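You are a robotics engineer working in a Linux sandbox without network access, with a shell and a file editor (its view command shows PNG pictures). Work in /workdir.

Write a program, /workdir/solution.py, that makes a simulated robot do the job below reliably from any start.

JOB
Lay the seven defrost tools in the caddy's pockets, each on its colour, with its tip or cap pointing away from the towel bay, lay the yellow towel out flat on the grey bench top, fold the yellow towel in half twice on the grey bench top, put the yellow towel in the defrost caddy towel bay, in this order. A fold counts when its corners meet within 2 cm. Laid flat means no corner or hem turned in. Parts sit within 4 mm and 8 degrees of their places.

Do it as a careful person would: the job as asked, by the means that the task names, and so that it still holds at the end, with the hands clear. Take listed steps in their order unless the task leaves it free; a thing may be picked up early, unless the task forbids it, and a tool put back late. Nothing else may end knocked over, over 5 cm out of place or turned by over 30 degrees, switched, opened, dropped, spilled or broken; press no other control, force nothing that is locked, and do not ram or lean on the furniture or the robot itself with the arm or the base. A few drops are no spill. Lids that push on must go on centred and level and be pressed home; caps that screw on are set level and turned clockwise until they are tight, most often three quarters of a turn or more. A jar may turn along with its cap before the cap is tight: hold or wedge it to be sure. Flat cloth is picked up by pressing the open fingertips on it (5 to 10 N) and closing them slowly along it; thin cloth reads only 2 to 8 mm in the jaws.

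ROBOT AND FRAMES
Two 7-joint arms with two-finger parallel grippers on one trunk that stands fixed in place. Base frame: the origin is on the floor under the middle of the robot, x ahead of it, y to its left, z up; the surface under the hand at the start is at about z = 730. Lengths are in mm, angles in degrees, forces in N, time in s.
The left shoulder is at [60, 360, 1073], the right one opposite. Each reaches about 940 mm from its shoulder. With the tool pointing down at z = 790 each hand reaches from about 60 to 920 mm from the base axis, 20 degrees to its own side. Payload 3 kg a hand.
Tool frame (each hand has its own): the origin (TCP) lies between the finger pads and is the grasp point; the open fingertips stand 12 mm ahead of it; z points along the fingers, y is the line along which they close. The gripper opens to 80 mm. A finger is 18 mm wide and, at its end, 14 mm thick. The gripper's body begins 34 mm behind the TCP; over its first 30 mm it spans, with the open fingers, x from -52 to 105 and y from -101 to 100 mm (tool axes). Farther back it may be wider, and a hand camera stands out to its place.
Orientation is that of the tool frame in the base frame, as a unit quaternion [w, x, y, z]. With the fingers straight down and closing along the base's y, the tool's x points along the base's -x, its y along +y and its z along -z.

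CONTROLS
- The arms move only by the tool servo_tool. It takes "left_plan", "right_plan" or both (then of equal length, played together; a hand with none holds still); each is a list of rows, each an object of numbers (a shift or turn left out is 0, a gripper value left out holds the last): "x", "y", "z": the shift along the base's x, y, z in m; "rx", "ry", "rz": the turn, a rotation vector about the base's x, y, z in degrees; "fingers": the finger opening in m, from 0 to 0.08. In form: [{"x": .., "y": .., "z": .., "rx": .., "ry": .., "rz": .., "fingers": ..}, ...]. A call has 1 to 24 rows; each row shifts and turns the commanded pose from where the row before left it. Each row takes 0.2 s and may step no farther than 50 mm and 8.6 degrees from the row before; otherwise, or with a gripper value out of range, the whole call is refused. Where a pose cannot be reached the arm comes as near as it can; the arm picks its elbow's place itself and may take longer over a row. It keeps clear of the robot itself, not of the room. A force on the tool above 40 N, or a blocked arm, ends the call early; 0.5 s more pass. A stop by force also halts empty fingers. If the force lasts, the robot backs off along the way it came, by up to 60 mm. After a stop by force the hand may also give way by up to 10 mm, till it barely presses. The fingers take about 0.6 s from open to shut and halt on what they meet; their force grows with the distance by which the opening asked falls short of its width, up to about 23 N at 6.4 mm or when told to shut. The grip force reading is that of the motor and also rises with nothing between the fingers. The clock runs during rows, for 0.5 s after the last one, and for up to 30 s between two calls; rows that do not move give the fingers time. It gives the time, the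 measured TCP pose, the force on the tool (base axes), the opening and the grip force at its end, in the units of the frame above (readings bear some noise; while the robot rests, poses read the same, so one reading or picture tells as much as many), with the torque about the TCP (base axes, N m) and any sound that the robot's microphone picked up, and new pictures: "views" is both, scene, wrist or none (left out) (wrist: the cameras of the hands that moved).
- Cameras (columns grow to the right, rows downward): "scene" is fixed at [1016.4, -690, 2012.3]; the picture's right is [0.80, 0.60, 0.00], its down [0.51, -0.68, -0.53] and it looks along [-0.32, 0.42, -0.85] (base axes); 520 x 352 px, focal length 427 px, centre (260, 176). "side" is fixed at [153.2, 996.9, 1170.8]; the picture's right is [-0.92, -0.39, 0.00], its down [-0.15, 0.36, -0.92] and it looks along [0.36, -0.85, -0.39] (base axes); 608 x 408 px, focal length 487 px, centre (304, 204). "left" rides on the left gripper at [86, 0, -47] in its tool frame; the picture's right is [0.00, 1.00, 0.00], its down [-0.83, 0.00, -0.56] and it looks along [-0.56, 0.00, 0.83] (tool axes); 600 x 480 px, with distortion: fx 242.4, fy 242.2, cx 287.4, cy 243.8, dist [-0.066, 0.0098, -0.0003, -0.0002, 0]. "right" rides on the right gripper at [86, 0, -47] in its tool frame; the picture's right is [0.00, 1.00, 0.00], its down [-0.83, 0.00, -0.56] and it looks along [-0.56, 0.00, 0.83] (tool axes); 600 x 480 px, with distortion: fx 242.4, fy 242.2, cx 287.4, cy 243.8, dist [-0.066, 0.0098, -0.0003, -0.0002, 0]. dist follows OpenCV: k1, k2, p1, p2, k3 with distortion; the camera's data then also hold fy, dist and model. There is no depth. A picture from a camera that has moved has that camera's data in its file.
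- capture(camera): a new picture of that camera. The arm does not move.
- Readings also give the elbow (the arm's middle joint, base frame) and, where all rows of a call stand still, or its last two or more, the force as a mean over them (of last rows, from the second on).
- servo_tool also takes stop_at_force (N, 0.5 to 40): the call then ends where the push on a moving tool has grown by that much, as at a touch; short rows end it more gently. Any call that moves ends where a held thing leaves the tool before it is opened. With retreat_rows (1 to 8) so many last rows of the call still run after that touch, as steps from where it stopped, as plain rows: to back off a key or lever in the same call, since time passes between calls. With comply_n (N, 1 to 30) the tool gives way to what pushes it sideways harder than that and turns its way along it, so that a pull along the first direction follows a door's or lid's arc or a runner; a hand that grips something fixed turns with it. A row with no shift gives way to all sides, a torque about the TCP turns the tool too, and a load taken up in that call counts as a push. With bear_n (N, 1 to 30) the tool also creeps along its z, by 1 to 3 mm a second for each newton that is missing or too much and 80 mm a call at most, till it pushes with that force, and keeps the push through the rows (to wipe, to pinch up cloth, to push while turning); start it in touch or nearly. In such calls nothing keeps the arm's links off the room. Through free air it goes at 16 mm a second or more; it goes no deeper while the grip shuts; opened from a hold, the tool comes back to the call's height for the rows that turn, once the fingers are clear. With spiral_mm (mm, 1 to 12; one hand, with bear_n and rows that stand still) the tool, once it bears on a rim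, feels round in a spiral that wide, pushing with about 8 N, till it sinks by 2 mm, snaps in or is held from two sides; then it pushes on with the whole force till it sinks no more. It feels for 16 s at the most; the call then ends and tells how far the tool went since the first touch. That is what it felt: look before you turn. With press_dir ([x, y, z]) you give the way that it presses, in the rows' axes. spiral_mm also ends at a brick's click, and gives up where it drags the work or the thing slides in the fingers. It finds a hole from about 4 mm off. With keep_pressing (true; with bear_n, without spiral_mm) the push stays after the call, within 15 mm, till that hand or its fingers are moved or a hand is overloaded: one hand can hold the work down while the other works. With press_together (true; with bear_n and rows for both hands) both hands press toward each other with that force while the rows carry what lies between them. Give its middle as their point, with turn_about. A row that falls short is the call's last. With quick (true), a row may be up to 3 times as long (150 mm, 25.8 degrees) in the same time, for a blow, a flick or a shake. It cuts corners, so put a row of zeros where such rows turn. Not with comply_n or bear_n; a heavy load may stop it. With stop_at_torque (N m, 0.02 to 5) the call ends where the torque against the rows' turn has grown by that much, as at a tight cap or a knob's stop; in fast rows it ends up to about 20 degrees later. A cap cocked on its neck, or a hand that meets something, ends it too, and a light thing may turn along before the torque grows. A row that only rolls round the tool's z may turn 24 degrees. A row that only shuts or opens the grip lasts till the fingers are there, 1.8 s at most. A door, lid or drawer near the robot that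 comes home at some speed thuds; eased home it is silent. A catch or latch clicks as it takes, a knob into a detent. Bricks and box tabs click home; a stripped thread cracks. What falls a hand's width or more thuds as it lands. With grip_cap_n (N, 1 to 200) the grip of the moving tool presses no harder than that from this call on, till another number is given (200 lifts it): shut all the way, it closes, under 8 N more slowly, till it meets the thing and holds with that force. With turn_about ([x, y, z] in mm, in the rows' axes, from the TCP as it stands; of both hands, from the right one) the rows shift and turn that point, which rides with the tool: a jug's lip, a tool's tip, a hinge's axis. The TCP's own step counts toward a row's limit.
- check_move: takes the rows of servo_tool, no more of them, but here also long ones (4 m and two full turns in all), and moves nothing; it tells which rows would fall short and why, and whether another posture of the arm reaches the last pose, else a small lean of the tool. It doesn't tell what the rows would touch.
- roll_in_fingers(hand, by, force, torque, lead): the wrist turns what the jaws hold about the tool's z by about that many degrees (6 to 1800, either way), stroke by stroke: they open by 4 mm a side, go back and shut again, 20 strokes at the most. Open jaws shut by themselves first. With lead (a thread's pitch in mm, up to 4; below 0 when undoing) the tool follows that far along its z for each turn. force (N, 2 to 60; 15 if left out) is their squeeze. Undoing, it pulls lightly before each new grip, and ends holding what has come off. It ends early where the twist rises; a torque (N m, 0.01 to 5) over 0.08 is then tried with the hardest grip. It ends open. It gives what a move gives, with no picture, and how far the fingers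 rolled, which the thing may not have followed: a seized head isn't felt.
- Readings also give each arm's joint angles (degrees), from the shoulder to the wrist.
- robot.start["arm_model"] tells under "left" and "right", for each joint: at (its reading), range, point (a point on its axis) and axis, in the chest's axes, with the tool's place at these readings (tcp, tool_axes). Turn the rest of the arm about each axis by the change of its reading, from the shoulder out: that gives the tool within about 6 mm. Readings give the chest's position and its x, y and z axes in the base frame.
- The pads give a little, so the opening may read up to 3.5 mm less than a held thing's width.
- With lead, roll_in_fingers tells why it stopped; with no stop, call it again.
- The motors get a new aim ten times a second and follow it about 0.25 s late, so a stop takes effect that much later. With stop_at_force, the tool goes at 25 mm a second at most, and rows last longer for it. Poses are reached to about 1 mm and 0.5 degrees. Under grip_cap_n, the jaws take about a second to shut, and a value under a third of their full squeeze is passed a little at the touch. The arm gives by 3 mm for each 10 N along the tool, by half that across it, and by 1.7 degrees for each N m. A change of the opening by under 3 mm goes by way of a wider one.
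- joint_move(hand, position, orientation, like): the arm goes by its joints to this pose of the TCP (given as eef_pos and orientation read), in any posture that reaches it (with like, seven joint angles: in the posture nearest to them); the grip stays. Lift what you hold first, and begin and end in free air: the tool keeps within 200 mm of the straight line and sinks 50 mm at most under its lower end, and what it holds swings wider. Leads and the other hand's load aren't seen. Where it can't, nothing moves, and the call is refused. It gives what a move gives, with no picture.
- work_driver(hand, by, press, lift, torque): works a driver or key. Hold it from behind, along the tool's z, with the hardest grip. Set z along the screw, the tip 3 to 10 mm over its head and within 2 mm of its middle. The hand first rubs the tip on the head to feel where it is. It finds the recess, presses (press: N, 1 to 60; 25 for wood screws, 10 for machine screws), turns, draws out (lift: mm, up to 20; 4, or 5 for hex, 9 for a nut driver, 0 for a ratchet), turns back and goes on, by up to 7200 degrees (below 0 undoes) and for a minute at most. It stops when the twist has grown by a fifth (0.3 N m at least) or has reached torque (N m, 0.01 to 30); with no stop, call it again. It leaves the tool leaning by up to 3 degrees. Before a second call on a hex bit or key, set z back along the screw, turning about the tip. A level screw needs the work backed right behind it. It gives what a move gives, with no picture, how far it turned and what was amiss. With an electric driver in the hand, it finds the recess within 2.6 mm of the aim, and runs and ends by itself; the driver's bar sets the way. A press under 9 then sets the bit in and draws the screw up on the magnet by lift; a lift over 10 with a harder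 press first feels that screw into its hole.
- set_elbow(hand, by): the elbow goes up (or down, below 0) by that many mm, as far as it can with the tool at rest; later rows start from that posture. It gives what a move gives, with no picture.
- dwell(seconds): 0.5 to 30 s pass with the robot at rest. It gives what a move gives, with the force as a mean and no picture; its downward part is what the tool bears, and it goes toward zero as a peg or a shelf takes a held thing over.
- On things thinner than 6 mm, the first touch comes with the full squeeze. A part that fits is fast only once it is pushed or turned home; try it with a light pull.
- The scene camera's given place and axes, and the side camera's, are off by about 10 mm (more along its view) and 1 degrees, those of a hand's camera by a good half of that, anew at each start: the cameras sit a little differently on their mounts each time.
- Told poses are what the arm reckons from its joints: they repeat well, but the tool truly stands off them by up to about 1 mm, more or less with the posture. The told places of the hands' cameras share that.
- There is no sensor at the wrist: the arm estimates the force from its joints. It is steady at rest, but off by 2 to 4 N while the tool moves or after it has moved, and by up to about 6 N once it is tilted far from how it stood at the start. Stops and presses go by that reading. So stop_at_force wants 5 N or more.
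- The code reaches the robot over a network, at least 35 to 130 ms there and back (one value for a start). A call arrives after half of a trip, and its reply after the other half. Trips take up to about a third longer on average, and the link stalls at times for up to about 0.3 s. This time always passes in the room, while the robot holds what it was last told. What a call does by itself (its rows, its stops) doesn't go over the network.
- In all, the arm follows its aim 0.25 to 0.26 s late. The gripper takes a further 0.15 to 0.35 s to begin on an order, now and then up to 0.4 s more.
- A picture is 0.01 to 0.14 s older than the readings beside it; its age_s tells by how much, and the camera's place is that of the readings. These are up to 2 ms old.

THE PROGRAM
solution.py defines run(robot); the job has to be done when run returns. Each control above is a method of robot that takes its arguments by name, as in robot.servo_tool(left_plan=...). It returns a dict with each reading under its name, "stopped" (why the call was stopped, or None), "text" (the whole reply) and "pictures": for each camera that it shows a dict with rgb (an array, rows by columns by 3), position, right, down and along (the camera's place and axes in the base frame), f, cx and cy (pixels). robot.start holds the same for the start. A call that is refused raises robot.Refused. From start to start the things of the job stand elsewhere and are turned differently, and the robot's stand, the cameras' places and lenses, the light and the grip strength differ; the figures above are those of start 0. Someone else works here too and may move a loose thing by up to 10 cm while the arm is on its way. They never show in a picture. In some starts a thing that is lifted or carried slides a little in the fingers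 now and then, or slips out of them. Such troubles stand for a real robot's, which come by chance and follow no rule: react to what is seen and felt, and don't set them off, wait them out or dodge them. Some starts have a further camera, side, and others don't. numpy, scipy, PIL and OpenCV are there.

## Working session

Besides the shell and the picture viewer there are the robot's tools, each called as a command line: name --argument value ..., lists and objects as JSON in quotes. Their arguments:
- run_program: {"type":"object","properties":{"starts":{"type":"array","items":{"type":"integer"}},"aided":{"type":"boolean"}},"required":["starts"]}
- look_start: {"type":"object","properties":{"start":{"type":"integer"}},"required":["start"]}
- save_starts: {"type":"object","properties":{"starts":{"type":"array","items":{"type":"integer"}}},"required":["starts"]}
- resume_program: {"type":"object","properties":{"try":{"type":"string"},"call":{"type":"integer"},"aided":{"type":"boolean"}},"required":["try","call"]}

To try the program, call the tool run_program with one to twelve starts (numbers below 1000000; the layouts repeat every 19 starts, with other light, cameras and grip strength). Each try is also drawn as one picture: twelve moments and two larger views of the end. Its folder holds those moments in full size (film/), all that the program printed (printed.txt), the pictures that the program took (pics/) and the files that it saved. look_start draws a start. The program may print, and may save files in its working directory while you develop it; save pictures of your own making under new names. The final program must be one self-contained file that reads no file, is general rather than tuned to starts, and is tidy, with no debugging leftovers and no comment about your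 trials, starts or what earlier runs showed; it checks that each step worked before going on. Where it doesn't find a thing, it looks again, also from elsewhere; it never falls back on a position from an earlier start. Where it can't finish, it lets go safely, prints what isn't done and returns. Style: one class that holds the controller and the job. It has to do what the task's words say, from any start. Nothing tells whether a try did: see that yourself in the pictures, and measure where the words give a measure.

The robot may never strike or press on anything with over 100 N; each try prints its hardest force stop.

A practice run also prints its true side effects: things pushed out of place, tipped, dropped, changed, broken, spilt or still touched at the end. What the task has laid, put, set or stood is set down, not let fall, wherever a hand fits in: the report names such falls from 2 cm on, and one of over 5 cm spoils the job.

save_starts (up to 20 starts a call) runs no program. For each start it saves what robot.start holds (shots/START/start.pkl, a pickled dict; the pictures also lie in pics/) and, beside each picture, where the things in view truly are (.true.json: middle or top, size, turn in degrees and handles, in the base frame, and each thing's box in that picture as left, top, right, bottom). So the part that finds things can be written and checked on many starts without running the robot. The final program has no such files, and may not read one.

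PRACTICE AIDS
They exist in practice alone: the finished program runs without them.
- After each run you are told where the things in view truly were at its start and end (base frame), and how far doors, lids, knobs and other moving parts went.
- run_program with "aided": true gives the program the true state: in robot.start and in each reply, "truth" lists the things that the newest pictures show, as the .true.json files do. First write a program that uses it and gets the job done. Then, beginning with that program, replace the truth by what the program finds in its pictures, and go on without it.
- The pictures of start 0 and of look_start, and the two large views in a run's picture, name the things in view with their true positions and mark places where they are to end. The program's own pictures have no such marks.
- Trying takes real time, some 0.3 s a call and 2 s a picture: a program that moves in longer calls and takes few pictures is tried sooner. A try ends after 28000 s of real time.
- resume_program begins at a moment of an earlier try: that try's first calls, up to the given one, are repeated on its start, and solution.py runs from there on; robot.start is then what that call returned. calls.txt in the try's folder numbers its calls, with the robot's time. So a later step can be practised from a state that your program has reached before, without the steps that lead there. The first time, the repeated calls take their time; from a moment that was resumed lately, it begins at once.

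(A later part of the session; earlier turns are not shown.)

```bash
cd /workdir; cat dev/shapes.py dev/seetools.py
```

```text
def block(start, end, width, height, bevel=2.5):
    """Corners of a box with bevelled edges that lies along x on the plane z = 0."""
    half = np.array([end - start, width, height]) / 2
    signs = np.array(list(np.ndindex(2, 2, 2))) * 2 - 1
    return np.vstack([signs * (half - bevel * (1 - axis)) for axis in np.eye(3)]) + ((start + end) / 2, 0, height / 2)


def taper(*sections):
    """Corners of a body given by its cross sections (x, width, bottom, top)."""
    return np.array([(x, side * width / 2, z) for x, width, *levels in sections for side in (-1, 1) for z in levels], float)


# Each tool's convex parts with their colours, the body first; labels and bristles count as "textured".
# The tool lies on z = 0 and its tip points along x.
SHAPES = {
    "door wedge": [("blue", taper((-25, 22, 0, 24), (-7.5, 22, 0, 24), (25, 22, 0, 5)))],
    "drain bung": [("black", block(-30, -2, 22, 22)), ("black", block(-2, 30, 13.5, 13.5))],
    "de-icer spray": [("white", block(-50, 22, 34, 22)), ("blue", block(22, 50, 20.5, 18)),
                      ("textured", taper((-39.5, 15.5, 22), (11, 15.5, 22)))],
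    "probe thermometer": [("red", block(-55, 3, 28, 20)), ("black", block(3, 55, 10, 10)),
                          ("textured", taper((-22, 20.5, 20), (-9.5, 20.5, 20)))],
    "seal wax stick": [("orange", block(-40, 8, 24, 20)), ("white", block(8, 40, 24, 20))],
    "seal brush": [("green", block(-60, 60, 18, 17.5)), ("textured", taper((17, 13.5, 17.5, 30), (56, 13.5, 17.5, 30)))],
    "frost scraper": [("yellow", block(-60, 12, 22, 20)), ("yellow", taper((12, 22, 0, 16), (60, 40, 0, 2)))],
}
CORNERS = {name: np.vstack([corners for _, corners in parts]) for name, parts in SHAPES.items()}
# Each colour's hue, how far it may stray, and the saturation that tells it from the surroundings.
HUES = {"red": (347.0, 17.0, 0.32), "orange": (21.0, 16.0, 0.34), "yellow": (57.0, 20.0, 0.3),
        "green": (138.0, 24.0, 0.46), "blue": (226.0, 20.0, 0.69)}
# The colour that each tool is sought by, and where along the tool it shows most. Tools that share one come in this order.
SOUGHT = {"probe thermometer": ("red", -26.0), "de-icer spray": ("blue", 36.0), "seal wax stick": ("orange", -16.0),
          "seal brush": ("green", -10.0), "frost scraper": ("yellow", 0.0), "door wedge": ("blue", 0.0),
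          "drain bung": ("black", 0.0)}
# Where along each tool the fingers may go, and how many mm of room each place is worth less than the best.
GRIPS = {
    "door wedge": ((-10, 0), (-15, 0.5), (-4, 1)),
    "drain bung": ((-14, 0), (-20, 0.8), (-8, 0.8), (12, 4)),
    "de-icer spray": ((-10, 0), (-20, 0.5), (2, 0.5), (-30, 1.5), (12, 1.5), (-42, 3), (36, 3)),
    "probe thermometer": ((-18, 0), (-9, 0.5), (-28, 0.5), (-38, 1.5), (-47, 3)),
    "seal wax stick": ((-4, 0), (-14, 0.5), (20, 1), (-24, 1.5), (-32, 2.5), (31, 2.5)),
    "seal brush": ((0, 0), (-12, 0.5), (-24, 1), (-36, 2), (-50, 3), (30, 2), (48, 3)),
    "frost scraper": ((-6, 0), (-16, 0.5), (-28, 1), (-40, 2), (-50, 3)),
}
    # ----------------------------------------------------- seeing the tools

    def colour_map(self, view, colour):
        """How surely each pixel has this colour, from 0 to 1; "clear" marks what the hand does not cover."""
        maps = view.setdefault("maps", {})
        if not maps:
            rgb = maps["rgb"] = cv2.GaussianBlur(view["rgb"].astype(np.float32), (0, 0), 0.7)
            maps["hue"], _, maps["value"] = cv2.split(cv2.cvtColor(rgb, cv2.COLOR_RGB2HSV))
            maps["saturation"] = (maps["value"] - rgb.min(2)) / (maps["value"] + 8.0)
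            maps["clear"] = (self.unblocked(view) > 0).astype(np.float32)
        if colour not in maps:
            value, saturation = maps["value"], maps["saturation"]
            chroma = value * saturation
            if colour in HUES:
                hue, stray, least = HUES[colour]
                terms = [(stray - np.abs(wrap(maps["hue"] - hue))) / 8.0, (value - 12.0) / 10.0,
                         np.maximum((saturation - least) / 0.16, (chroma - 85.0) / 30.0)]
            elif colour == "black":
                ground = cv2.morphologyEx(value, cv2.MORPH_CLOSE, np.ones((101, 101), np.uint8))
                terms = [(0.42 + ground / 2500.0 - value / (ground + 4.0)) / 0.24, (32.0 + 0.06 * value - chroma) / 16.0]
            elif colour == "textured":
                pale = maps["rgb"].min(2)
                ripple = cv2.GaussianBlur(np.abs(pale - cv2.medianBlur(pale.astype(np.uint8), 7)), (0, 0), 2.0)
                terms = [ripple / (cv2.GaussianBlur(value, (0, 0), 2.0) + 20.0) / 0.035 - 1.0]
            else:
                limit = 14.0 + 0.12 * value + 28.0 * np.clip(1.5 - np.abs(maps["hue"] - 215.0) / 30.0, 0.0, 1.0)
                terms = [(limit - chroma) / 16.0, (value - 30.0) / 30.0]
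            maps[colour] = np.prod([np.clip(0.5 + term, 0.0, 1.0) for term in terms], axis=0)
        return maps[colour]

    def draw_tool(self, view, name, pose):
        """An image that numbers the tool's parts from 1 where they show, and each part's outline as corners and pixels."""
        place, rotation = pose
        shapes = [corners for _, corners in SHAPES[name]]
        eye = (self.camera(view)[0] - place) @ rotation
        body = shapes[0].max(0) - 0.1
        order = [1] + [2 * np.any((part.min(0) > body) & (eye > part.min(0))) for part in shapes[1:]]
        pixels = self.project(view, CORNERS[name] @ rotation.T + place).astype(np.float32)
        pixels = np.split(pixels, np.cumsum([len(part) for part in shapes]))
        image, outlines = np.zeros(view["rgb"].shape[:2], np.uint8), {}
        for index in np.argsort(order, kind="stable"):
            hull = cv2.convexHull(pixels[index], returnPoints=False)[:, 0]
            cv2.fillConvexPoly(image, np.round(8 * pixels[index][hull]).astype(np.int32), int(index) + 1, shift=3)
            outlines[index] = (shapes[index][hull], pixels[index][hull])
        return image, outlines

    def colour_match(self, views, name, pose):
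        """How well the colours agree inside the tool's outline: as a sum over the pixels, and as a share of them."""
        total, hits, count = 0.0, 0.0, 1.0
        for view in views:
            image, _ = self.draw_tool(view, name, pose)
            x, y, width, height = cv2.boundingRect(image)
            window = np.s_[y:y + height, x:x + width]
            for number, (colour, _) in enumerate(SHAPES[name], 1):
                inside = (image[window] == number) * self.colour_map(view, "clear")[window]
                found = (inside * self.colour_map(view, colour)[window]).sum()
                total += found - inside.sum() * (0.75 if colour == "white" else 0.4)
                hits, count = hits + found, count + inside.sum()
        return total, hits / count

    def tool_edges(self, view, name, pose, reach):
        """Points on the tool's outline, the directions across it, how far off the picture's edge lies and how clear it is."""
        image, outlines = self.draw_tool(view, name, pose)
        colours = np.array([""] + [colour for colour, _ in SHAPES[name]])
        steps = np.arange(-reach - 3.0, reach + 3.01, 0.5)
        found = [(np.zeros((0, 3)), np.zeros((0, 2)), np.zeros(0), np.zeros(0))]
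        for index, (corners, pixels) in outlines.items():
            sides = np.roll(pixels, -1, 0) - pixels
            lengths = np.maximum(np.linalg.norm(sides, axis=1), 1e-3)
            marks = np.interp(np.arange(0.0, min(lengths.sum(), 2000.0), 3.0), np.append(0.0, np.cumsum(lengths)),
                              np.arange(len(sides) + 1))
            side = np.minimum(marks.astype(int), len(sides) - 1)
            points = corners[side] + (marks - side)[:, None] * (np.roll(corners, -1, 0) - corners)[side]
            across = (sides[:, ::-1] * (1.0, -1.0) / lengths[:, None])[side]
            centres = self.project(view, points @ pose[1].T + pose[0])
            lines = (centres[:, None] + steps[:, None] * across[:, None]).astype(np.float32)

            def sample(picture, mode=cv2.INTER_LINEAR):
                return cv2.remap(picture, lines[..., 0], lines[..., 1], mode)

            colour, middle = colours[index + 1], len(steps) // 2
            numbers = sample(image, cv2.INTER_NEAREST)
            shown = (numbers[:, middle - 3] == index + 1) & (colours[numbers[:, middle + 4]] != colour)
            shown &= sample(self.colour_map(view, "clear")).min(1) > 0.5
            if colour == "black":
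                shown &= ~self.in_pocket(self.on_plane(view, lines[:, middle + 4], RIM), name, POCKET_MARGIN + 0.5)
            own = sample(self.colour_map(view, colours[1] if colour == "textured" else colour))
            rgb = np.sqrt(sample(self.colour_map(view, "rgb")) + 8.0)
            slope = np.linalg.norm(rgb[:, 8:-4] - rgb[:, 4:-8], axis=2)
            inner, outer = own[:, :-12], own[:, 12:]
            if colour == "textured":
                shown &= numbers[:, middle + 4] == 1
                clarity = slope * np.maximum(outer - inner, 0.0) ** 0.5
            elif colour == "white":
                clarity = slope * inner
            elif colour == "black":
                clarity = np.maximum((rgb[:, 8:-4] - rgb[:, 4:-8]).sum(2), 0.0) * 0.6 * inner ** 0.5
            else:
                clarity = slope * np.maximum(inner - outer, 0.0) ** 0.5
            best = (clarity * (1.0 - 0.3 * (steps[6:-6] / reach) ** 2)).argmax(1)
            rows, near = np.arange(len(best))[:, None], np.clip(best[:, None] + np.arange(-2, 3), 0, slope.shape[1] - 1)
            offsets = (steps[6:-6][near] * slope[rows, near] ** 3).sum(1) / (slope[rows, near] ** 3 + 1e-9).sum(1)
            clarity = np.clip(clarity[rows[:, 0], best] - 0.25, 0.0, 1.0)
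            found.append((points[shown], across[shown], offsets[shown], clarity[shown]))
        return [np.concatenate(column) for column in zip(*found)]

    def fit_tool(self, views, name, pose, reaches=(10.0, 7.0, 5.0, 3.0, 2.0), spread=(20.0, 20.0, 8.0, 8.0, 8.0, 20.0)):
        """Moves a pose till the tool's outline lies on the edges in the views; also gives the share of it that does.

        The spread says how far the pose may be off: shifts along and turns about the tool's axes.
        """
        def shifted(base, change):
            return base[0] + base[1] @ change[:3], base[1] @ Rotation.from_rotvec(change[3:], degrees=True).as_matrix()

        total, stiffness, share = np.zeros(6), 25.0 / np.square(spread), 0.0
        for reach in reaches:
            poses = [shifted(pose, change) for change in np.eye(7, 6, -1) * 0.1]
            slopes, offsets, clarity = [], [], []
            for view in views:
                points, across, *edges = self.tool_edges(view, name, pose, reach)
                pixels = self.project(view, np.array([points @ rotation.T + place for place, rotation in poses]))
                slopes.append(((pixels[1:] - pixels[0]) * across).sum(2).T / 0.1)
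                offsets.append(edges[0])
                clarity.append(edges[1])
            slopes, offsets, clarity = (np.concatenate(column) for column in (slopes, offsets, clarity))
            if clarity.sum() < 10.0:
                return pose, 0.0
            change = np.zeros(6)
            for scale in (reach, reach / 2, max(reach / 4, 0.8), max(reach / 6, 0.8)):
                weights = clarity / (1.0 + ((offsets - slopes @ change) / scale) ** 2)
                change = np.linalg.solve((slopes.T * weights) @ slopes + np.diag(stiffness),
                                         (slopes.T * weights) @ offsets - stiffness * total)
            pose, total = shifted(pose, change), total + change
            share = float(np.mean(clarity * np.exp(-0.5 * (offsets - slopes @ change) ** 2)))
        return pose, share

    def colour_patches(self, views, colour, low, size, hidden):
        """Middles of the patches of a colour at the tools' height on which the views agree, likeliest first."""
        hits, seen, scale = 0.0, 0.0, 2.0
        for view in views:
            clear = self.colour_map(view, "clear")
            free = np.prod([clear] + [cv2.dilate(self.draw_tool(view, *tool)[0], np.ones((7, 7), np.uint8)) == 0
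                                      for tool in hidden], axis=0).astype(np.float32)
            both = self.from_above(view, np.dstack([self.colour_map(view, colour) * free, clear]), low, size, scale, BENCH + 17)
            hits, seen = hits + both[..., 0], seen + both[..., 1]
        evidence = cv2.GaussianBlur(hits / np.maximum(seen, min(len(views), 2.0)), (0, 0), 1.2)
        count, labels = cv2.connectedComponents((evidence > 0.56).astype(np.uint8))
        patches = []
        for cells in (np.argwhere(labels == label) for label in range(1, count)):
            middle, sides, _ = cv2.minAreaRect(cells.astype(np.float32))
            if len(cells) >= 20 and max(sides) * scale < 170.0:
                middle = low + scale * np.array(middle)
                patches.append((self.over_pockets(middle), -min(len(cells), 200), -evidence[tuple(cells.T)].mean(), middle))
        return [patch[-1] for patch in sorted(patches, key=lambda patch: patch[:3])]

    def in_pocket(self, points, name, margin):
        x, y, length, width, _ = POCKETS[name]
        return np.all(np.abs(self.from_caddy(points[:, :2]) - (x, y)) < np.array([length, width]) / 2 + margin, axis=1)

    def over_pockets(self, xy):
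        x, y = self.from_caddy(xy[:2])
        return bool(30.0 < x < 170.0 and abs(y) < 132.0)

    @staticmethod
    def middle_of(name, pose=(np.zeros(3), np.eye(3))):
        return pose[0] + pose[1][:, 2] * SHAPES[name][0][1][:, 2].max() / 2

    def pose_at(self, views, name, patch):
        """The tool's likeliest pose at a patch of its colour, and a score for it, which is over 1 for a clear sight."""
        floor = POCKET_FLOOR if self.over_pockets(patch) else BENCH
        level, anchor = max(floor, BENCH + 4.0) + self.middle_of(name)[2], SOUGHT[name][1]

        def slid(yaw, roll=0):
            rotation = turn("z", yaw) @ turn("x", roll)
            poses = [(at(patch - (anchor + shift) * toward(yaw), level) - rotation @ self.middle_of(name), rotation)
                     for shift in (-21.0, -10.0, 0.0, 10.0)]
            return max(((self.colour_match(views, name, pose)[0], pose) for pose in poses), key=lambda found: found[0])

        matches = {yaw: slid(yaw)[0] for yaw in range(0, 360, 15)}
        first = max(matches, key=matches.get)
        second = max((yaw for yaw in matches if abs(wrap(yaw - first)) > 140), key=matches.get)
        fits = []
        for yaw in (first, second):
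            for roll in (0, 90, -90, 180):
                pose = slid(yaw, roll)[1]
                for reaches in ((12.0, 9.0, 6.0), (5.0, 3.0, 2.0)):
                    pose, share = self.fit_tool(views, name, pose, reaches)
                tilt, (total, agreement) = angle_between(pose[1][:, 2], UP), self.colour_match(views, name, pose)
                lowest = (CORNERS[name] @ pose[1][2]).min() + pose[0][2]
                if total > 0 and abs(wrap(tilt, 90.0)) < 36.0 and floor - 7.0 < lowest < RIM + 24.0:
                    fits.append((pose, share + agreement - 0.4 - 0.04 * round(tilt / 90.0), total))
        most = max((total for _, _, total in fits), default=1.0)
        return max(((pose, score + 0.5 * (total / most - 1.0)) for pose, score, total in fits), key=lambda fit: fit[1],
                   default=(None, 0.0))

    def find_tool(self, views, name, low, size, dismissed=()):
        """Searches a part of the bench in these views; gives the tool's pose or None."""
        colour = SOUGHT[name][0]
        hidden = [(other, pose) for other, pose in self.tools.items()
                  if other != name and any(colour == part[0] for part in SHAPES[other])]
        best, least = None, 0.8
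        for patch in self.colour_patches(views, colour, np.asarray(low, float), size, hidden)[:6]:
            pose, score = self.pose_at(views, name, patch)
            if pose is None or any(np.linalg.norm(pose[0][:2] - place) < 25.0 for place in dismissed):
                continue
            if score > least + (0.12 if self.over_pockets(patch) else 0.0):
                best, least = pose, score
            if least > 1.2:
                break
        return best
```

```bash
cd /workdir; cat dev/tools.py; cat dev/e5.py dev/harness.py dev/sol.sh dev/lg.sh
```

```text
    # ----------------------------------------------- keeping track of the tools

    def survey(self, names, dismissed=()):
        """Looks over the bench, first beside the caddy, till these tools are found elsewhere than at dismissed places."""
        for name in names:
            self.tools.pop(name, None)
        for side in (290.0, 0.0, 470.0, -290.0):
            views = [self.look("left", self.in_caddy((x, side + y)), 270.0, self.caddy[2], ahead=14.0)
                     for x, y in ((-120.0, -80.0), (50.0, -80.0), (50.0, 70.0), (-120.0, 70.0))]
            for name in SOUGHT:
                if name in names and name not in self.tools:
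                    pose = self.find_tool(views, name, self.in_caddy((0.0, side)) - (290.0, 260.0), (600.0, 520.0), dismissed)
                    if pose is not None:
                        self.tools[name] = pose
            if all(name in self.tools for name in names):
                return

    def look_closely(self, target, height):
        """A picture of the left camera from above a place, with the hand facing away from its shoulder."""
        line = target[:2] - SHOULDER["left"][:2]
        target = SHOULDER["left"][:2] + unit(line) * np.clip(np.linalg.norm(line), 235.0, 820.0)
        return self.look("left", target, height, heading(line), ahead=14.0)

    def inspect(self, name):
        """Finds a tool's exact pose from two close views, one from each side, and returns these views."""
        dismissed = []
        for height in (175.0, 175.0, 195.0, 215.0):
            if name in self.tools:
                place = self.tools[name][0][:2]
                aside = toward(heading(place - SHOULDER["left"][:2]) + 90.0) * 70.0
                aside *= 1.0 if aside @ (self.position("left")[:2] - place) > 0 else -1.0
                views = [self.look_closely(place + way * aside, height) for way in (1.0, -1.0)]
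                pose = self.find_tool(views, name, place - 150.0, (300.0, 300.0))
                if pose is not None:
                    self.tools[name] = pose
                    self.follow_neighbours(views, name)
                    if np.linalg.norm(pose[0][:2] - place) < 45.0:
                        return views
                    continue
                dismissed.append(place)
            self.survey([name], dismissed)
        raise Trouble(f"the {name} was not found")

    def follow_neighbours(self, views, name):
        """Brings the poses of the loose tools near this one up to date."""
        for other, pose in list(self.tools.items()):
            if other != name and np.linalg.norm(pose[0] - self.tools[name][0]) < 110.0 and not self.is_home(other):
                pose, share = self.fit_tool(views, other, pose)
                if share < 0.45:
                    pose = self.find_tool(views, other, self.tools[name][0][:2] - 150.0, (300.0, 300.0))
                self.tools[other] = pose or self.tools[other]

    def home(self, name):
        """The pose of a tool that lies in its pocket."""
        return self.in_caddy((*POCKETS[name][:2], POCKET_FLOOR - BENCH)), turn("z", self.caddy[2])

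    def is_home(self, name):
        if name not in self.tools:
            return False
        pose, home = self.tools[name], self.home(name)
        x, y, z = (pose[0] - home[0]) @ home[1]
        return (np.hypot(x, y) < 4.2 and abs(z) < 3.4 and angle_between(pose[1][:, 0], home[1][:, 0]) < 5.0
                and angle_between(pose[1][:, 2], UP) < 7.0)

    def check_pockets(self):
        """Looks along the row of pockets at how the tools lie that were put there; one that does not show counts as lost."""
        sides = (140.0, 47.0, -47.0, -140.0)
        views = [self.look("left", self.in_caddy((95.0, side)), 180.0, self.caddy[2], ahead=14.0) for side in sides]
        for name in filter(self.is_home, SHAPES):
            near = [view for view, side in zip(views, sides) if abs(side - POCKETS[name][1]) < 115.0]
            pose, share = self.fit_tool(near, name, self.home(name), (6.0, 4.0, 3.0, 2.0), (4.0, 4.0, 3.0, 4.0, 3.0, 3.0))
            self.tools[name] = pose if share > 0.33 else (pose[0] + 8.0 * UP, pose[1])

    # ------------------------------------------------------ gripping a tool

    def obstacles(self, name):
        """Points on the edges of the other tools and of the caddy."""
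        shares = np.linspace(0.0, 1.0, 30)[:, None, None]
        rim = self.in_caddy([(x, y, RIM - BENCH) for x, y in ((-175, -135), (175, -135), (175, 135), (-175, 135))])
        fine = np.linspace(0.0, 1.0, 100)[:, None, None]
        points = [(rim * fine + np.roll(rim, 1, 0) * (1 - fine)).reshape(-1, 3)]
        for other, (place, rotation) in self.tools.items():
            if other != name:
                for _, corners in SHAPES[other]:
                    first, second = np.triu_indices(len(corners), 1)
                    points.append((corners[first] * shares + corners[second] * (1 - shares)).reshape(-1, 3) @ rotation.T + place)
        points = np.vstack(points)
        return points[np.linalg.norm(points - self.tools[name][0], axis=1) < 190.0]

    @staticmethod
    def finger_room(points, place, rotation, opening):
        """The least distance between these points and the fingers or the hand's body at this pose and opening."""
        x, y, z = ((points - place) @ rotation).T
        outer = opening / 2 + 14.0 + 0.58 * np.clip(-1.0 - z, 0.0, 25.0)
        finger = np.max([np.abs(x) - 9.0, np.abs(y) - outer, opening / 2 - 4.0 - np.abs(y), 2.0 * (z - TIP)], axis=0)
        body = np.max([x - 105.0, -52.0 - x, np.abs(y) - 101.0, z + 34.0], axis=0)
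        return float(np.minimum(finger, body).min(initial=50.0))

    @staticmethod
    def side_up(rotation):
        """A turn about the tool's length by a multiple of 90 degrees that leaves its z pointing most nearly up."""
        return max((turn("x", roll) for roll in (0, 90, 180, 270)), key=lambda roll: (rotation @ roll)[2, 2])

    @staticmethod
    def grip_point(name, roll, along):
        """Where on a tool the fingertips meet, and its width there; with no place along it, it is gripped by its ends."""
        if along is None:
            return roll @ ((np.array([0.0, 0.0, 7.0]) @ roll) * (1, 1, 0) + ((CORNERS[name] @ roll)[:, 2].min() + 5.0) * UP), \
                np.ptp(CORNERS[name][:, 0])
        part = next(corners for _, corners in SHAPES[name] if corners[:, 0].min() <= along <= corners[:, 0].max()) @ roll
        low, high = part.min(0), part.max(0)
        return roll @ (along, (low[1] + high[1]) / 2, low[2] + 5.0), high[1] - low[1]

    def grip_choices(self, name, rotation):
        """The grips that bring a tool on, best first: the step that follows, the hand's yaw to the tool, its pitch, the places."""
        half = CORNERS[name][:, 0].max()
        plain = [(self.put_aside, yaw, 0.0, GRIPS[name]) for yaw in (0.0, 180.0)]
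        if rotation[2, 2] > 0.7:
            return [(self.put_in_pocket, 0.0, 0.0, GRIPS[name]), plain[1]]
        if half > 32.0:
            return [(self.hand_over, 0.0, -10.0, [(11.0 - half, 0.0)])] + plain
        yaw = -90.0 if self.side_up(rotation)[2, 1] > 0.5 else 90.0
        return [(self.tip_over, yaw, -12.0, [(None, 0.0)])] + plain

    def plan_grip(self, name, choice):
        """The roomiest grip of this kind on a tool."""
        _, yaw, pitch, places = choice
        place, rotation = self.tools[name]
        roll, points = self.side_up(rotation), self.obstacles(name)
        slope = np.degrees(np.arcsin(rotation[2, 0]))
        frame = rotation @ roll @ turn("y", slope - np.clip(slope, -14.0, 14.0))
        grips = []
        for along, cost in places:
            point, width = self.grip_point(name, roll, along)
            tips, hand = place + rotation @ point, frame @ down(yaw, pitch)
            for height in (TIP, TIP + 35.0):
                hand = self.within_reach("left", tips + height * UP, hand, most=20.0)
            for spare in (min(22.0, 80.0 - width), 16.0, 11.0, 7.0, 4.0):
                drop = (width / 2 + spare / 2 + 14.0) * abs(hand[2, 1]) + 9.0 * abs(hand[2, 0])
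                tcp = at(tips, max(tips[2], BENCH + 2.0 + drop)) - TIP * hand[:, 2]
                room = min(self.finger_room(points, tcp, hand, width + spare), spare / 2 - 0.5)
                grips.append({"score": min(room, 5.0) + 0.1 * room - cost, "room": room, "pose": (tcp, hand), "point": point,
                              "opening": width + spare, "width": width, "choice": choice})
        return max(grips, key=lambda grip: grip["score"])

    def choose_grip(self, name):
        """The best grip that the wrist can turn to and that has room for the fingers, or else the roomiest one."""
        grips = [self.plan_grip(name, choice) for choice in self.grip_choices(name, self.tools[name][1])]
        grips = [grip for grip in grips if self.wrist_room("left", grip["pose"][0], heading(-grip["pose"][1][:, 0])) > 0]
        return max(grips, key=lambda grip: min(grip["room"], 2.0) + (grip["choice"][0] != self.put_aside))

    def grip_tool(self, name, views):
        """Takes a tool that these views show with the left hand; returns the step that follows and its pose in the hand."""
        grip = self.choose_grip(name)
        place, rotation = grip["pose"]
        self.hop("left", place - 48.0 * rotation[:, 2], rotation, clearance=105.0, fingers=80.0, settle=1)
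        view = self.photograph("left")
        pose, _ = self.fit_tool(views + [view], name, self.tools[name], (4.0, 3.0, 2.0))
        if self.fit_tool([view], name, pose, (3.0,), spread=(1.0,) * 6)[1] < 0.3:
            raise Trouble("it is not where it was seen")
        self.tools[name] = pose
        grip = self.plan_grip(name, grip["choice"])
        place, rotation = grip["pose"]
        self.move("left", place - 31.0 * rotation[:, 2], rotation, fingers=grip["opening"], settle=3)
        if self.travel({"left": [(place, rotation)]}, step=5.0, stop_at_force=9.0):
            if np.linalg.norm(self.position("left") - place) > 9.0:
                raise Trouble("the fingers met something beside it")
            self.travel({"left": [(self.position("left") + 1.5 * UP, None)]})
        self.shut_on("left", grip["width"])
        held = self.squared_in_hand("left", pose, grip["point"])
        self.travel({"left": [(self.position("left") + 15.0 * UP, None)]}, step=8.0)
        return grip["choice"][0], held

    def shut_on(self, hand, width):
        self.set_fingers([hand], 0.0)
        if not -4.5 < self.opening(hand) - width < 2.5:
            raise Trouble("it was not gripped squarely")

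    def squared_in_hand(self, hand, pose, point):
        """The pose, in the hand's frame, of a tool that the shut fingers have squared and centred at this point of it."""
        rotation = self.rotation(hand).T @ pose[1]
        across = max((sign * axis for axis in rotation.T for sign in (1, -1)), key=lambda axis: axis[1])
        square = turn(np.cross(across, (0.0, 1.0, 0.0)), angle_between(across, (0.0, 1.0, 0.0)))
        middle = square @ self.rotation(hand).T @ (pose[0] + pose[1] @ point - self.position(hand)) * (1.0, 0.0, 1.0)
        return middle - square @ rotation @ point, square @ rotation

    def in_base(self, hand, held):
        """The pose of a held tool in the base frame."""
        return self.position(hand) + self.rotation(hand) @ held[0], self.rotation(hand) @ held[1]

    def see_in_hand(self, name, held):
        """The held tool's pose in the left hand as the camera sees it now."""
        if self.opening("left") < 5.0:
            raise Trouble("it slipped from the fingers")
        view = self.photograph("left")
        place, rotation = self.in_base("left", held)
        fits = [self.fit_tool([view], name, (place + shift * rotation[:, 0], rotation), (12.0, 8.0, 5.0, 3.0, 2.0),
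                              spread=(6.0, 0.6, 1.5, 0.7, 2.5, 0.7)) for shift in (0.0, -8.0, 8.0)]
        pose, share = max(fits, key=lambda fit: fit[1] + 0.03 * (fit is fits[0]))
        return ((pose[0] - view["tcp"]) @ view["tool"], view["tool"].T @ pose[1]) if share > 0.3 else held

    # ------------------------------------------------------- placing a tool

    @staticmethod
    def hand_for(held, pose):
        """The hand's pose that brings a held tool to this pose."""
        rotation = pose[1] @ held[1].T
        return pose[0] - rotation @ held[0], rotation

    def lower_and_release(self, hand, place, rotation, slack=5.0):
        """Lowers what the hand holds till it is there or touches, opens by the slack and rises."""
        self.move(hand, place + 12.0 * UP, rotation, step=22.0, settle=1)
        self.travel({hand: [(place, rotation)]}, step=4.0, stop_at_force=7.0)
        self.set_fingers([hand], min(self.opening(hand) + slack, 80.0))
        self.travel({hand: [(self.position(hand) - 24.0 * rotation[:, 2], None)]}, step=8.0)

    def put_in_pocket(self, name, held):
        """Carries a held tool to its pocket and lays it in."""
        home = self.home(name)
        place, rotation = self.hand_for(held, home)
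        self.hop("left", place + home[1] @ (0.0, 60.0, 50.0), rotation, clearance=95.0, settle=1)
        place, rotation = self.hand_for(self.see_in_hand(name, held), home)
        lowest = (place + TIP * rotation[:, 2])[2] - 9.0 * abs(rotation[2, 0]) - 28.0 * abs(rotation[2, 1])
        place = place + max(0.5, RIM + 1.0 - lowest) * UP
        self.move("left", place + 40.0 * UP, rotation)
        self.lower_and_release("left", place, rotation)
        self.tools[name] = home

    def set_down(self, hand, name, held, rotation, spot):
        """Sets a held tool down, turned like this, with its middle over a spot (x, y, height) of the caddy's frame."""
        spot = self.in_caddy(spot)
        pose = at(spot - rotation @ self.middle_of(name), spot[2] + 0.5 - (CORNERS[name] @ rotation[2]).min()), rotation
        place, rotation = self.hand_for(held, pose)
        self.hop(hand, place + 45.0 * UP, rotation, clearance=95.0)
        self.lower_and_release(hand, place, rotation, 16.0)
        self.tools[name] = pose

    def put_aside(self, name, held):
        """Sets a held tool down in the empty towel bay, turned so that the best grip can be had on it there."""
        bay, roll = self.in_caddy(BAY_CENTRE), self.side_up(self.in_base("left", held)[1])
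        next_yaw, this_yaw = self.grip_choices(name, roll.T)[0][1], heading(-(roll.T @ held[1].T)[:, 0])
        yaw = max((0.0, -45.0, 45.0, -90.0, 90.0, -135.0, 135.0, 180.0),
                  key=lambda yaw: min(40.0, *(self.wrist_room("left", bay, yaw + hand) for hand in (this_yaw, next_yaw))))
        self.set_down("left", name, held, turn("z", yaw) @ roll.T, (*BAY_CENTRE, BAY_FLOOR - BENCH))

    def tip_over(self, name, held):
        """Rights a short tool that is held by its ends: it is set down in the bay on an edge, well past its balance."""
        self.set_down("left", name, held, down(self.caddy[2], 44.0) @ held[1],
                      (BAY_CENTRE[0] - 15.0, BAY_CENTRE[1], BAY_FLOOR - BENCH))

    def hand_over(self, name, held):
        """Rights a long tool: the right hand takes its free end a quarter turn round and sets it down beside the caddy."""
        lean = 45.0 if (down(-90.0) @ held[1])[0, 2] < 0 else -45.0
        middle = self.in_caddy((-40.0, -170.0, 225.0))
        self.hop("left", *self.hand_for(held, (middle, turn("y", lean) @ down(-90.0, -10.0) @ held[1])), clearance=200.0, settle=1)
        pose = self.in_base("left", held)
        roll = self.side_up(turn("y", lean) @ pose[1])
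        point, width = self.grip_point(name, roll, CORNERS[name][:, 0].max() - 11.0)
        rotation = pose[1] @ roll @ down(180.0, -10.0)
        place = pose[0] + pose[1] @ point - TIP * rotation[:, 2]
        try:
            self.move("right", place - 60.0 * rotation[:, 2] - (0.0, 70.0, 0.0), rotation, fingers=width + 24.0)
            self.move("right", place - 45.0 * rotation[:, 2], rotation, step=25.0)
            self.move("right", place, rotation, step=8.0, stop_at_force=12.0, tolerance=5.0)
            self.shut_on("right", width)
        except Trouble:
            self.back_off("right")
            self.park("right")
            raise
        held = self.squared_in_hand("right", pose, point)
        self.back_off("left")
        self.park("left")
        self.set_down("right", name, held, turn("z", self.caddy[2] + 180.0) @ roll.T, (-70.0, -205.0, 0.0))
        self.park("right")

    def back_off(self, hand):
        """Opens a hand a little and draws it back the way that it points."""
        self.set_fingers([hand], min(self.opening(hand) + 20.0, 80.0))
        self.travel({hand: [(self.position(hand) - 50.0 * self.rotation(hand)[:, 2], None)]}, step=15.0)

    def holds_tool(self, hand):
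        return self.opening(hand) > 5.0 and self.state[hand + "_grasp_force"] > 8.0

    def pack_tool(self, name):
        """One go at a tool: into its pocket if it can be taken the right way round, else a step toward that."""
        views = self.inspect(name)
        if self.is_home(name):
            return
        step, held = self.grip_tool(name, views)
        try:
            step(name, held)
        except Trouble:
            if self.holds_tool("left"):
                self.put_aside(name, held)
            raise

    def hindrance(self, name):
        """Ranks the loose tools: first one in the bay, then those that can go straight to their pockets."""
        if name not in self.tools:
            return 3
        if np.all(np.abs(self.from_caddy(self.tools[name][0][:2]) - BAY_CENTRE) < np.array(BAY_SIZE) / 2):
            return -1
        return 2 * (self.tools[name][1][2, 2] < 0.7) + (self.choose_grip(name)["room"] < 3.0)

    def pack_tools(self):
        """Lays all tools in their pockets and checks them there."""
        self.survey(SHAPES)
        goes, checked = dict.fromkeys(SHAPES, 0), False
        while True:
            loose = [name for name in SHAPES if not self.is_home(name) and goes[name] < 8]
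            if loose:
                name = min(loose, key=lambda name: self.hindrance(name) + 5 * (goes[name] > 4))
                goes[name] += 1
                try:
                    self.pack_tool(name)
                except Trouble as trouble:
                    print(f"With the {name}: {trouble}.")
                    self.free_hands()
            elif checked:
                return
            else:
                self.check_pockets()
            checked = not loose

    def free_hands(self):
        """Opens the hands a little where they are, and lifts them clear."""
        for hand in HANDS:
            place = self.position(hand)
            if place[2] < BENCH + 60.0:
                self.set_fingers([hand], min(self.opening(hand) + 8.0, 80.0))
                self.travel({hand: [(at(place, BENCH + 60.0), None)]}, step=10.0)
        self.park("right")
from harness import *
def rpy(R): return Rotation.from_matrix(R).as_euler('ZYX',degrees=True)
class Tool(Dev):
    def err(s,n,pose=None):
        pose=pose or s.tools.get(n); t=s.robot.truth.get(n)
        if pose is None or t is None: return 'NONE'
        c=pose[0]+pose[1][:,2]*t['size'][2]/2; y=rpy(pose[1])
        bad=np.linalg.norm(c-t['centre'])>6 or t['tilt']<60 and abs(wrap(y[0]-t['yaw']-90))>8 or abs(angle_between(pose[1][:,2],UP)-t['tilt'])>12
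        return '%s %s dyaw %.1f pitch %.0f roll %.0f (T%d)'%('BAD' if bad else 'err',c-t['centre'],wrap(y[0]-t['yaw']-90),y[1],y[2],t['tilt'])
    def survey(s,names,*a):
        s.tag='survey'; super().survey(names,*a)
        for n in names: s.say('  survey',n,s.err(n))
    def inspect(s,n):
        s.tag='ins '+n; v=super().inspect(n); s.say('  inspect',n,s.err(n),'%.2f'%s.fit_tool(v,n,s.tools[n],(2.,))[1]); s.tag='hover '+n; return v
    def plan_grip(s,*a): s.g=super().plan_grip(*a); return s.g
    def grip_tool(s,n,v):
        st,h=super().grip_tool(n,v); s.say('  grip',st.__name__,s.err(n),'room %.1f open %.0f got %.1f F %.0f'%(s.g['room'],s.g['opening'],s.opening('left'),s.state['left_grasp_force']),h[0],rpy(np.diag([-1,1,-1.])@h[1])); return st,h
    def see_in_hand(s,n,held):
        s.tag='held '+n; h=super().see_in_hand(n,held)
        s.say('  held','KEPT' if h is held else '',h[0]-held[0],rpy(held[1].T@h[1]),s.err(n,s.in_base('left',h)),s.opening('left')); return h
    def check_pockets(s):
        s.tag='check'; super().check_pockets(); b=s.robot.truth['defrost caddy towel bay']['top']
        for n in SHAPES:
            t=s.robot.truth[n]; s.say('  POCKET',n,s.is_home(n),s.err(n),'true',np.array(t['centre'])-(b[0]+72+POCKETS[n][0],b[1]+POCKETS[n][1],746+t['size'][2]/2),t['yaw']+90)
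    def pack_tool(s,n):
        s.goes=getattr(s,'goes',0)+1
        if s.goes>s.maxgoes: raise KeyboardInterrupt
        s.say('GO',n); super().pack_tool(n)
def go(robot,most=13):
    j=Tool(robot); j.maxgoes=most
    def f():
        j.calibrate()
        try: j.pack_tools()
        except KeyboardInterrupt: pass
        j.say('DONE',[n for n in SHAPES if not j.is_home(n)])
    guard(f)
import sys,time,pickle,builtins,os,functools
import numpy as np, cv2
sys.path.insert(0,'/workdir/dev')
import job
from job import *
_lf=open('log.txt','a',buffering=1)
def log(*a): builtins.print(*a,file=_lf)
job.print=log
np.set_printoptions(precision=1,suppress=True,linewidth=200)
class Spy:
    def __init__(s,r): s.r=r; s.n=0; s.start=r.start; s.Refused=r.Refused; s.truth={}; s.note(r.start); s.time=0
    def note(s,rep):
        for t in rep.get('truth') or []: s.truth[t['name']]=t
        s.time=rep.get('time',0)
    def __getattr__(s,k):
        f=getattr(s.r,k)
        def g(**kw):
            s.n+=1; rep=f(**kw); s.note(rep); s.last=rep
            if rep.get('stopped'): log('   STOP',s.n,rep['stopped'][:110])
            return rep
        return g
class Dev(DefrostJob):
    trace=('pinch','draw_out','spread','fold_once','is_flat')
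    def __init__(s,robot):
        super().__init__(Spy(robot)); s.t0=time.time(); s.k=0; s.tag=''; s.most=10; s.p=dict(b=30.,arch=[(.06,.1),(.2,.22),(.4,.31),(.6,.32),(.8,.23),(.94,.09),(1.,0.)],a2=22.,b2=41.,w2=56.,roll=7.,n3=10.); os.makedirs('v',exist_ok=True)
    def photograph(s,hand):
        v=super().photograph(hand); d=dict(v); d['truth']=s.robot.last.get('truth'); d['tag']=s.tag; d['n']=s.robot.n
        d['mount']=s.mount[hand].copy(); d['caddy']=s.caddy; d['rgb']=cv2.imencode('.png',v['rgb'])[1]
        pickle.dump(d,open('v/%03d.pkl'%s.k,'wb')); v['k']=s.k; s.k+=1
        return v
    def say(s,*a): log('[%d c%d t%.0f r%.0f]'%(s.k,s.robot.n,s.robot.time,time.time()-s.t0),*a)
    def tw(s):
        t=s.robot.truth.get('yellow towel')
        return (np.array(t['own_corners']).astype(int).tolist(),t['lies_open']) if t else None
    def find_towel(s,e,*a,**k):
        s.tag='towel'; t=super().find_towel(e,*a,**k); b,sd,f=s.rectangle_of(t)
        s.say('towel area %.2f'%(t['area']/120000),sd,'fault %.0f'%f,[(c['at'].astype(int).tolist(),int(c['angle']),'S' if c['square'] else '') for c in t['corners']]); log('      truth',s.tw())
        return t
    def pinch(s,grips,*a,**k):
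        r=super().pinch(grips,*a,**k); s.say('  pinch',r,[(h,s.position(h),round(g[1]),s.opening(h),s.state[h+'_grasp_force']) for h,g in grips.items()]); return r
    def turn_over(s,e,ends): s.say('TURN',e['at'],ends); return super().turn_over(e,ends)
    def follow(s,paths,**k):
        try: return super().follow(paths,**k)
        except Trouble:
            for h in paths: log('      FAIL',h,'want',paths[h][-1][0],'at',s.position(h),s.state[h+'_joint angles'],s.state[h+'_elbow'])
            log('      ',[l for l in s.state['text'].split('\n') if 'short' in l or 'reach' in l]); raise
    def draw_out(s,t,tip): s.say('DRAW',tip and tip['at']); return super().draw_out(t,tip)
    def spread(s,grips,finals,*a): s.say('SPREAD',[g[0] for g in grips.values()],a); return super().spread(grips,finals,*a)
    def corner_shift(s,h,e,l):
        s.tag='shift'; r=super().corner_shift(h,e,l); s.say('  shift',h,e,r,s.tw()[0]); return r
    def lay_over(s,T,*a): super().lay_over(T,*a); s.say('  laid',[s.position(h) for h in T])
    def park(s,h):
        e=s.state[h+'_joint angles']; n=s.has_drifted(h); super().park(h)
        if n: log('      straighten',h,e,s.state[h+'_joint angles'])
    def calibrate(s):
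        s.tag='cal'; super().calibrate(); s.say('CAL',s.caddy.round(2).tolist(),{h:m.round(2).tolist() for h,m in s.mount.items()}); s.keep()
    def keep(s): pickle.dump((s.caddy,s.mount),open('cal.pkl','wb'))
    def recall(s,run): s.caddy,s.mount=pickle.load(open('/workdir/runs/%s/cal.pkl'%run,'rb')); s.keep()
    def true_caddy(s):
        b=s.robot.truth['defrost caddy towel bay']; s.caddy=np.array([b['top'][0]+72,b['top'][1],0.])
def guard(f):
    import traceback
    try: f()
    except Exception: log(traceback.format_exc()); builtins.print(traceback.format_exc()[-90:])
#!/bin/bash
printf "import sys\nsys.path.insert(0,'/workdir/dev')\nfrom $1 import *\ndef run(robot):\n    $2\n" > /workdir/solution.py
#!/bin/bash
for r in "$@"; do echo "== $r"; grep -v -e truth -e '^ *File' -e '\^\^' -e '^    [a-z]' -e Traceback $r/log.txt | sed 's/array//g; s/np\.//g; s/stopped in //; s/the force on the tool passed its limit at//; s/(the readings.*//; s/; the commanded.*//; s/  */ /g' | cut -c1-${W:-170}; done
```

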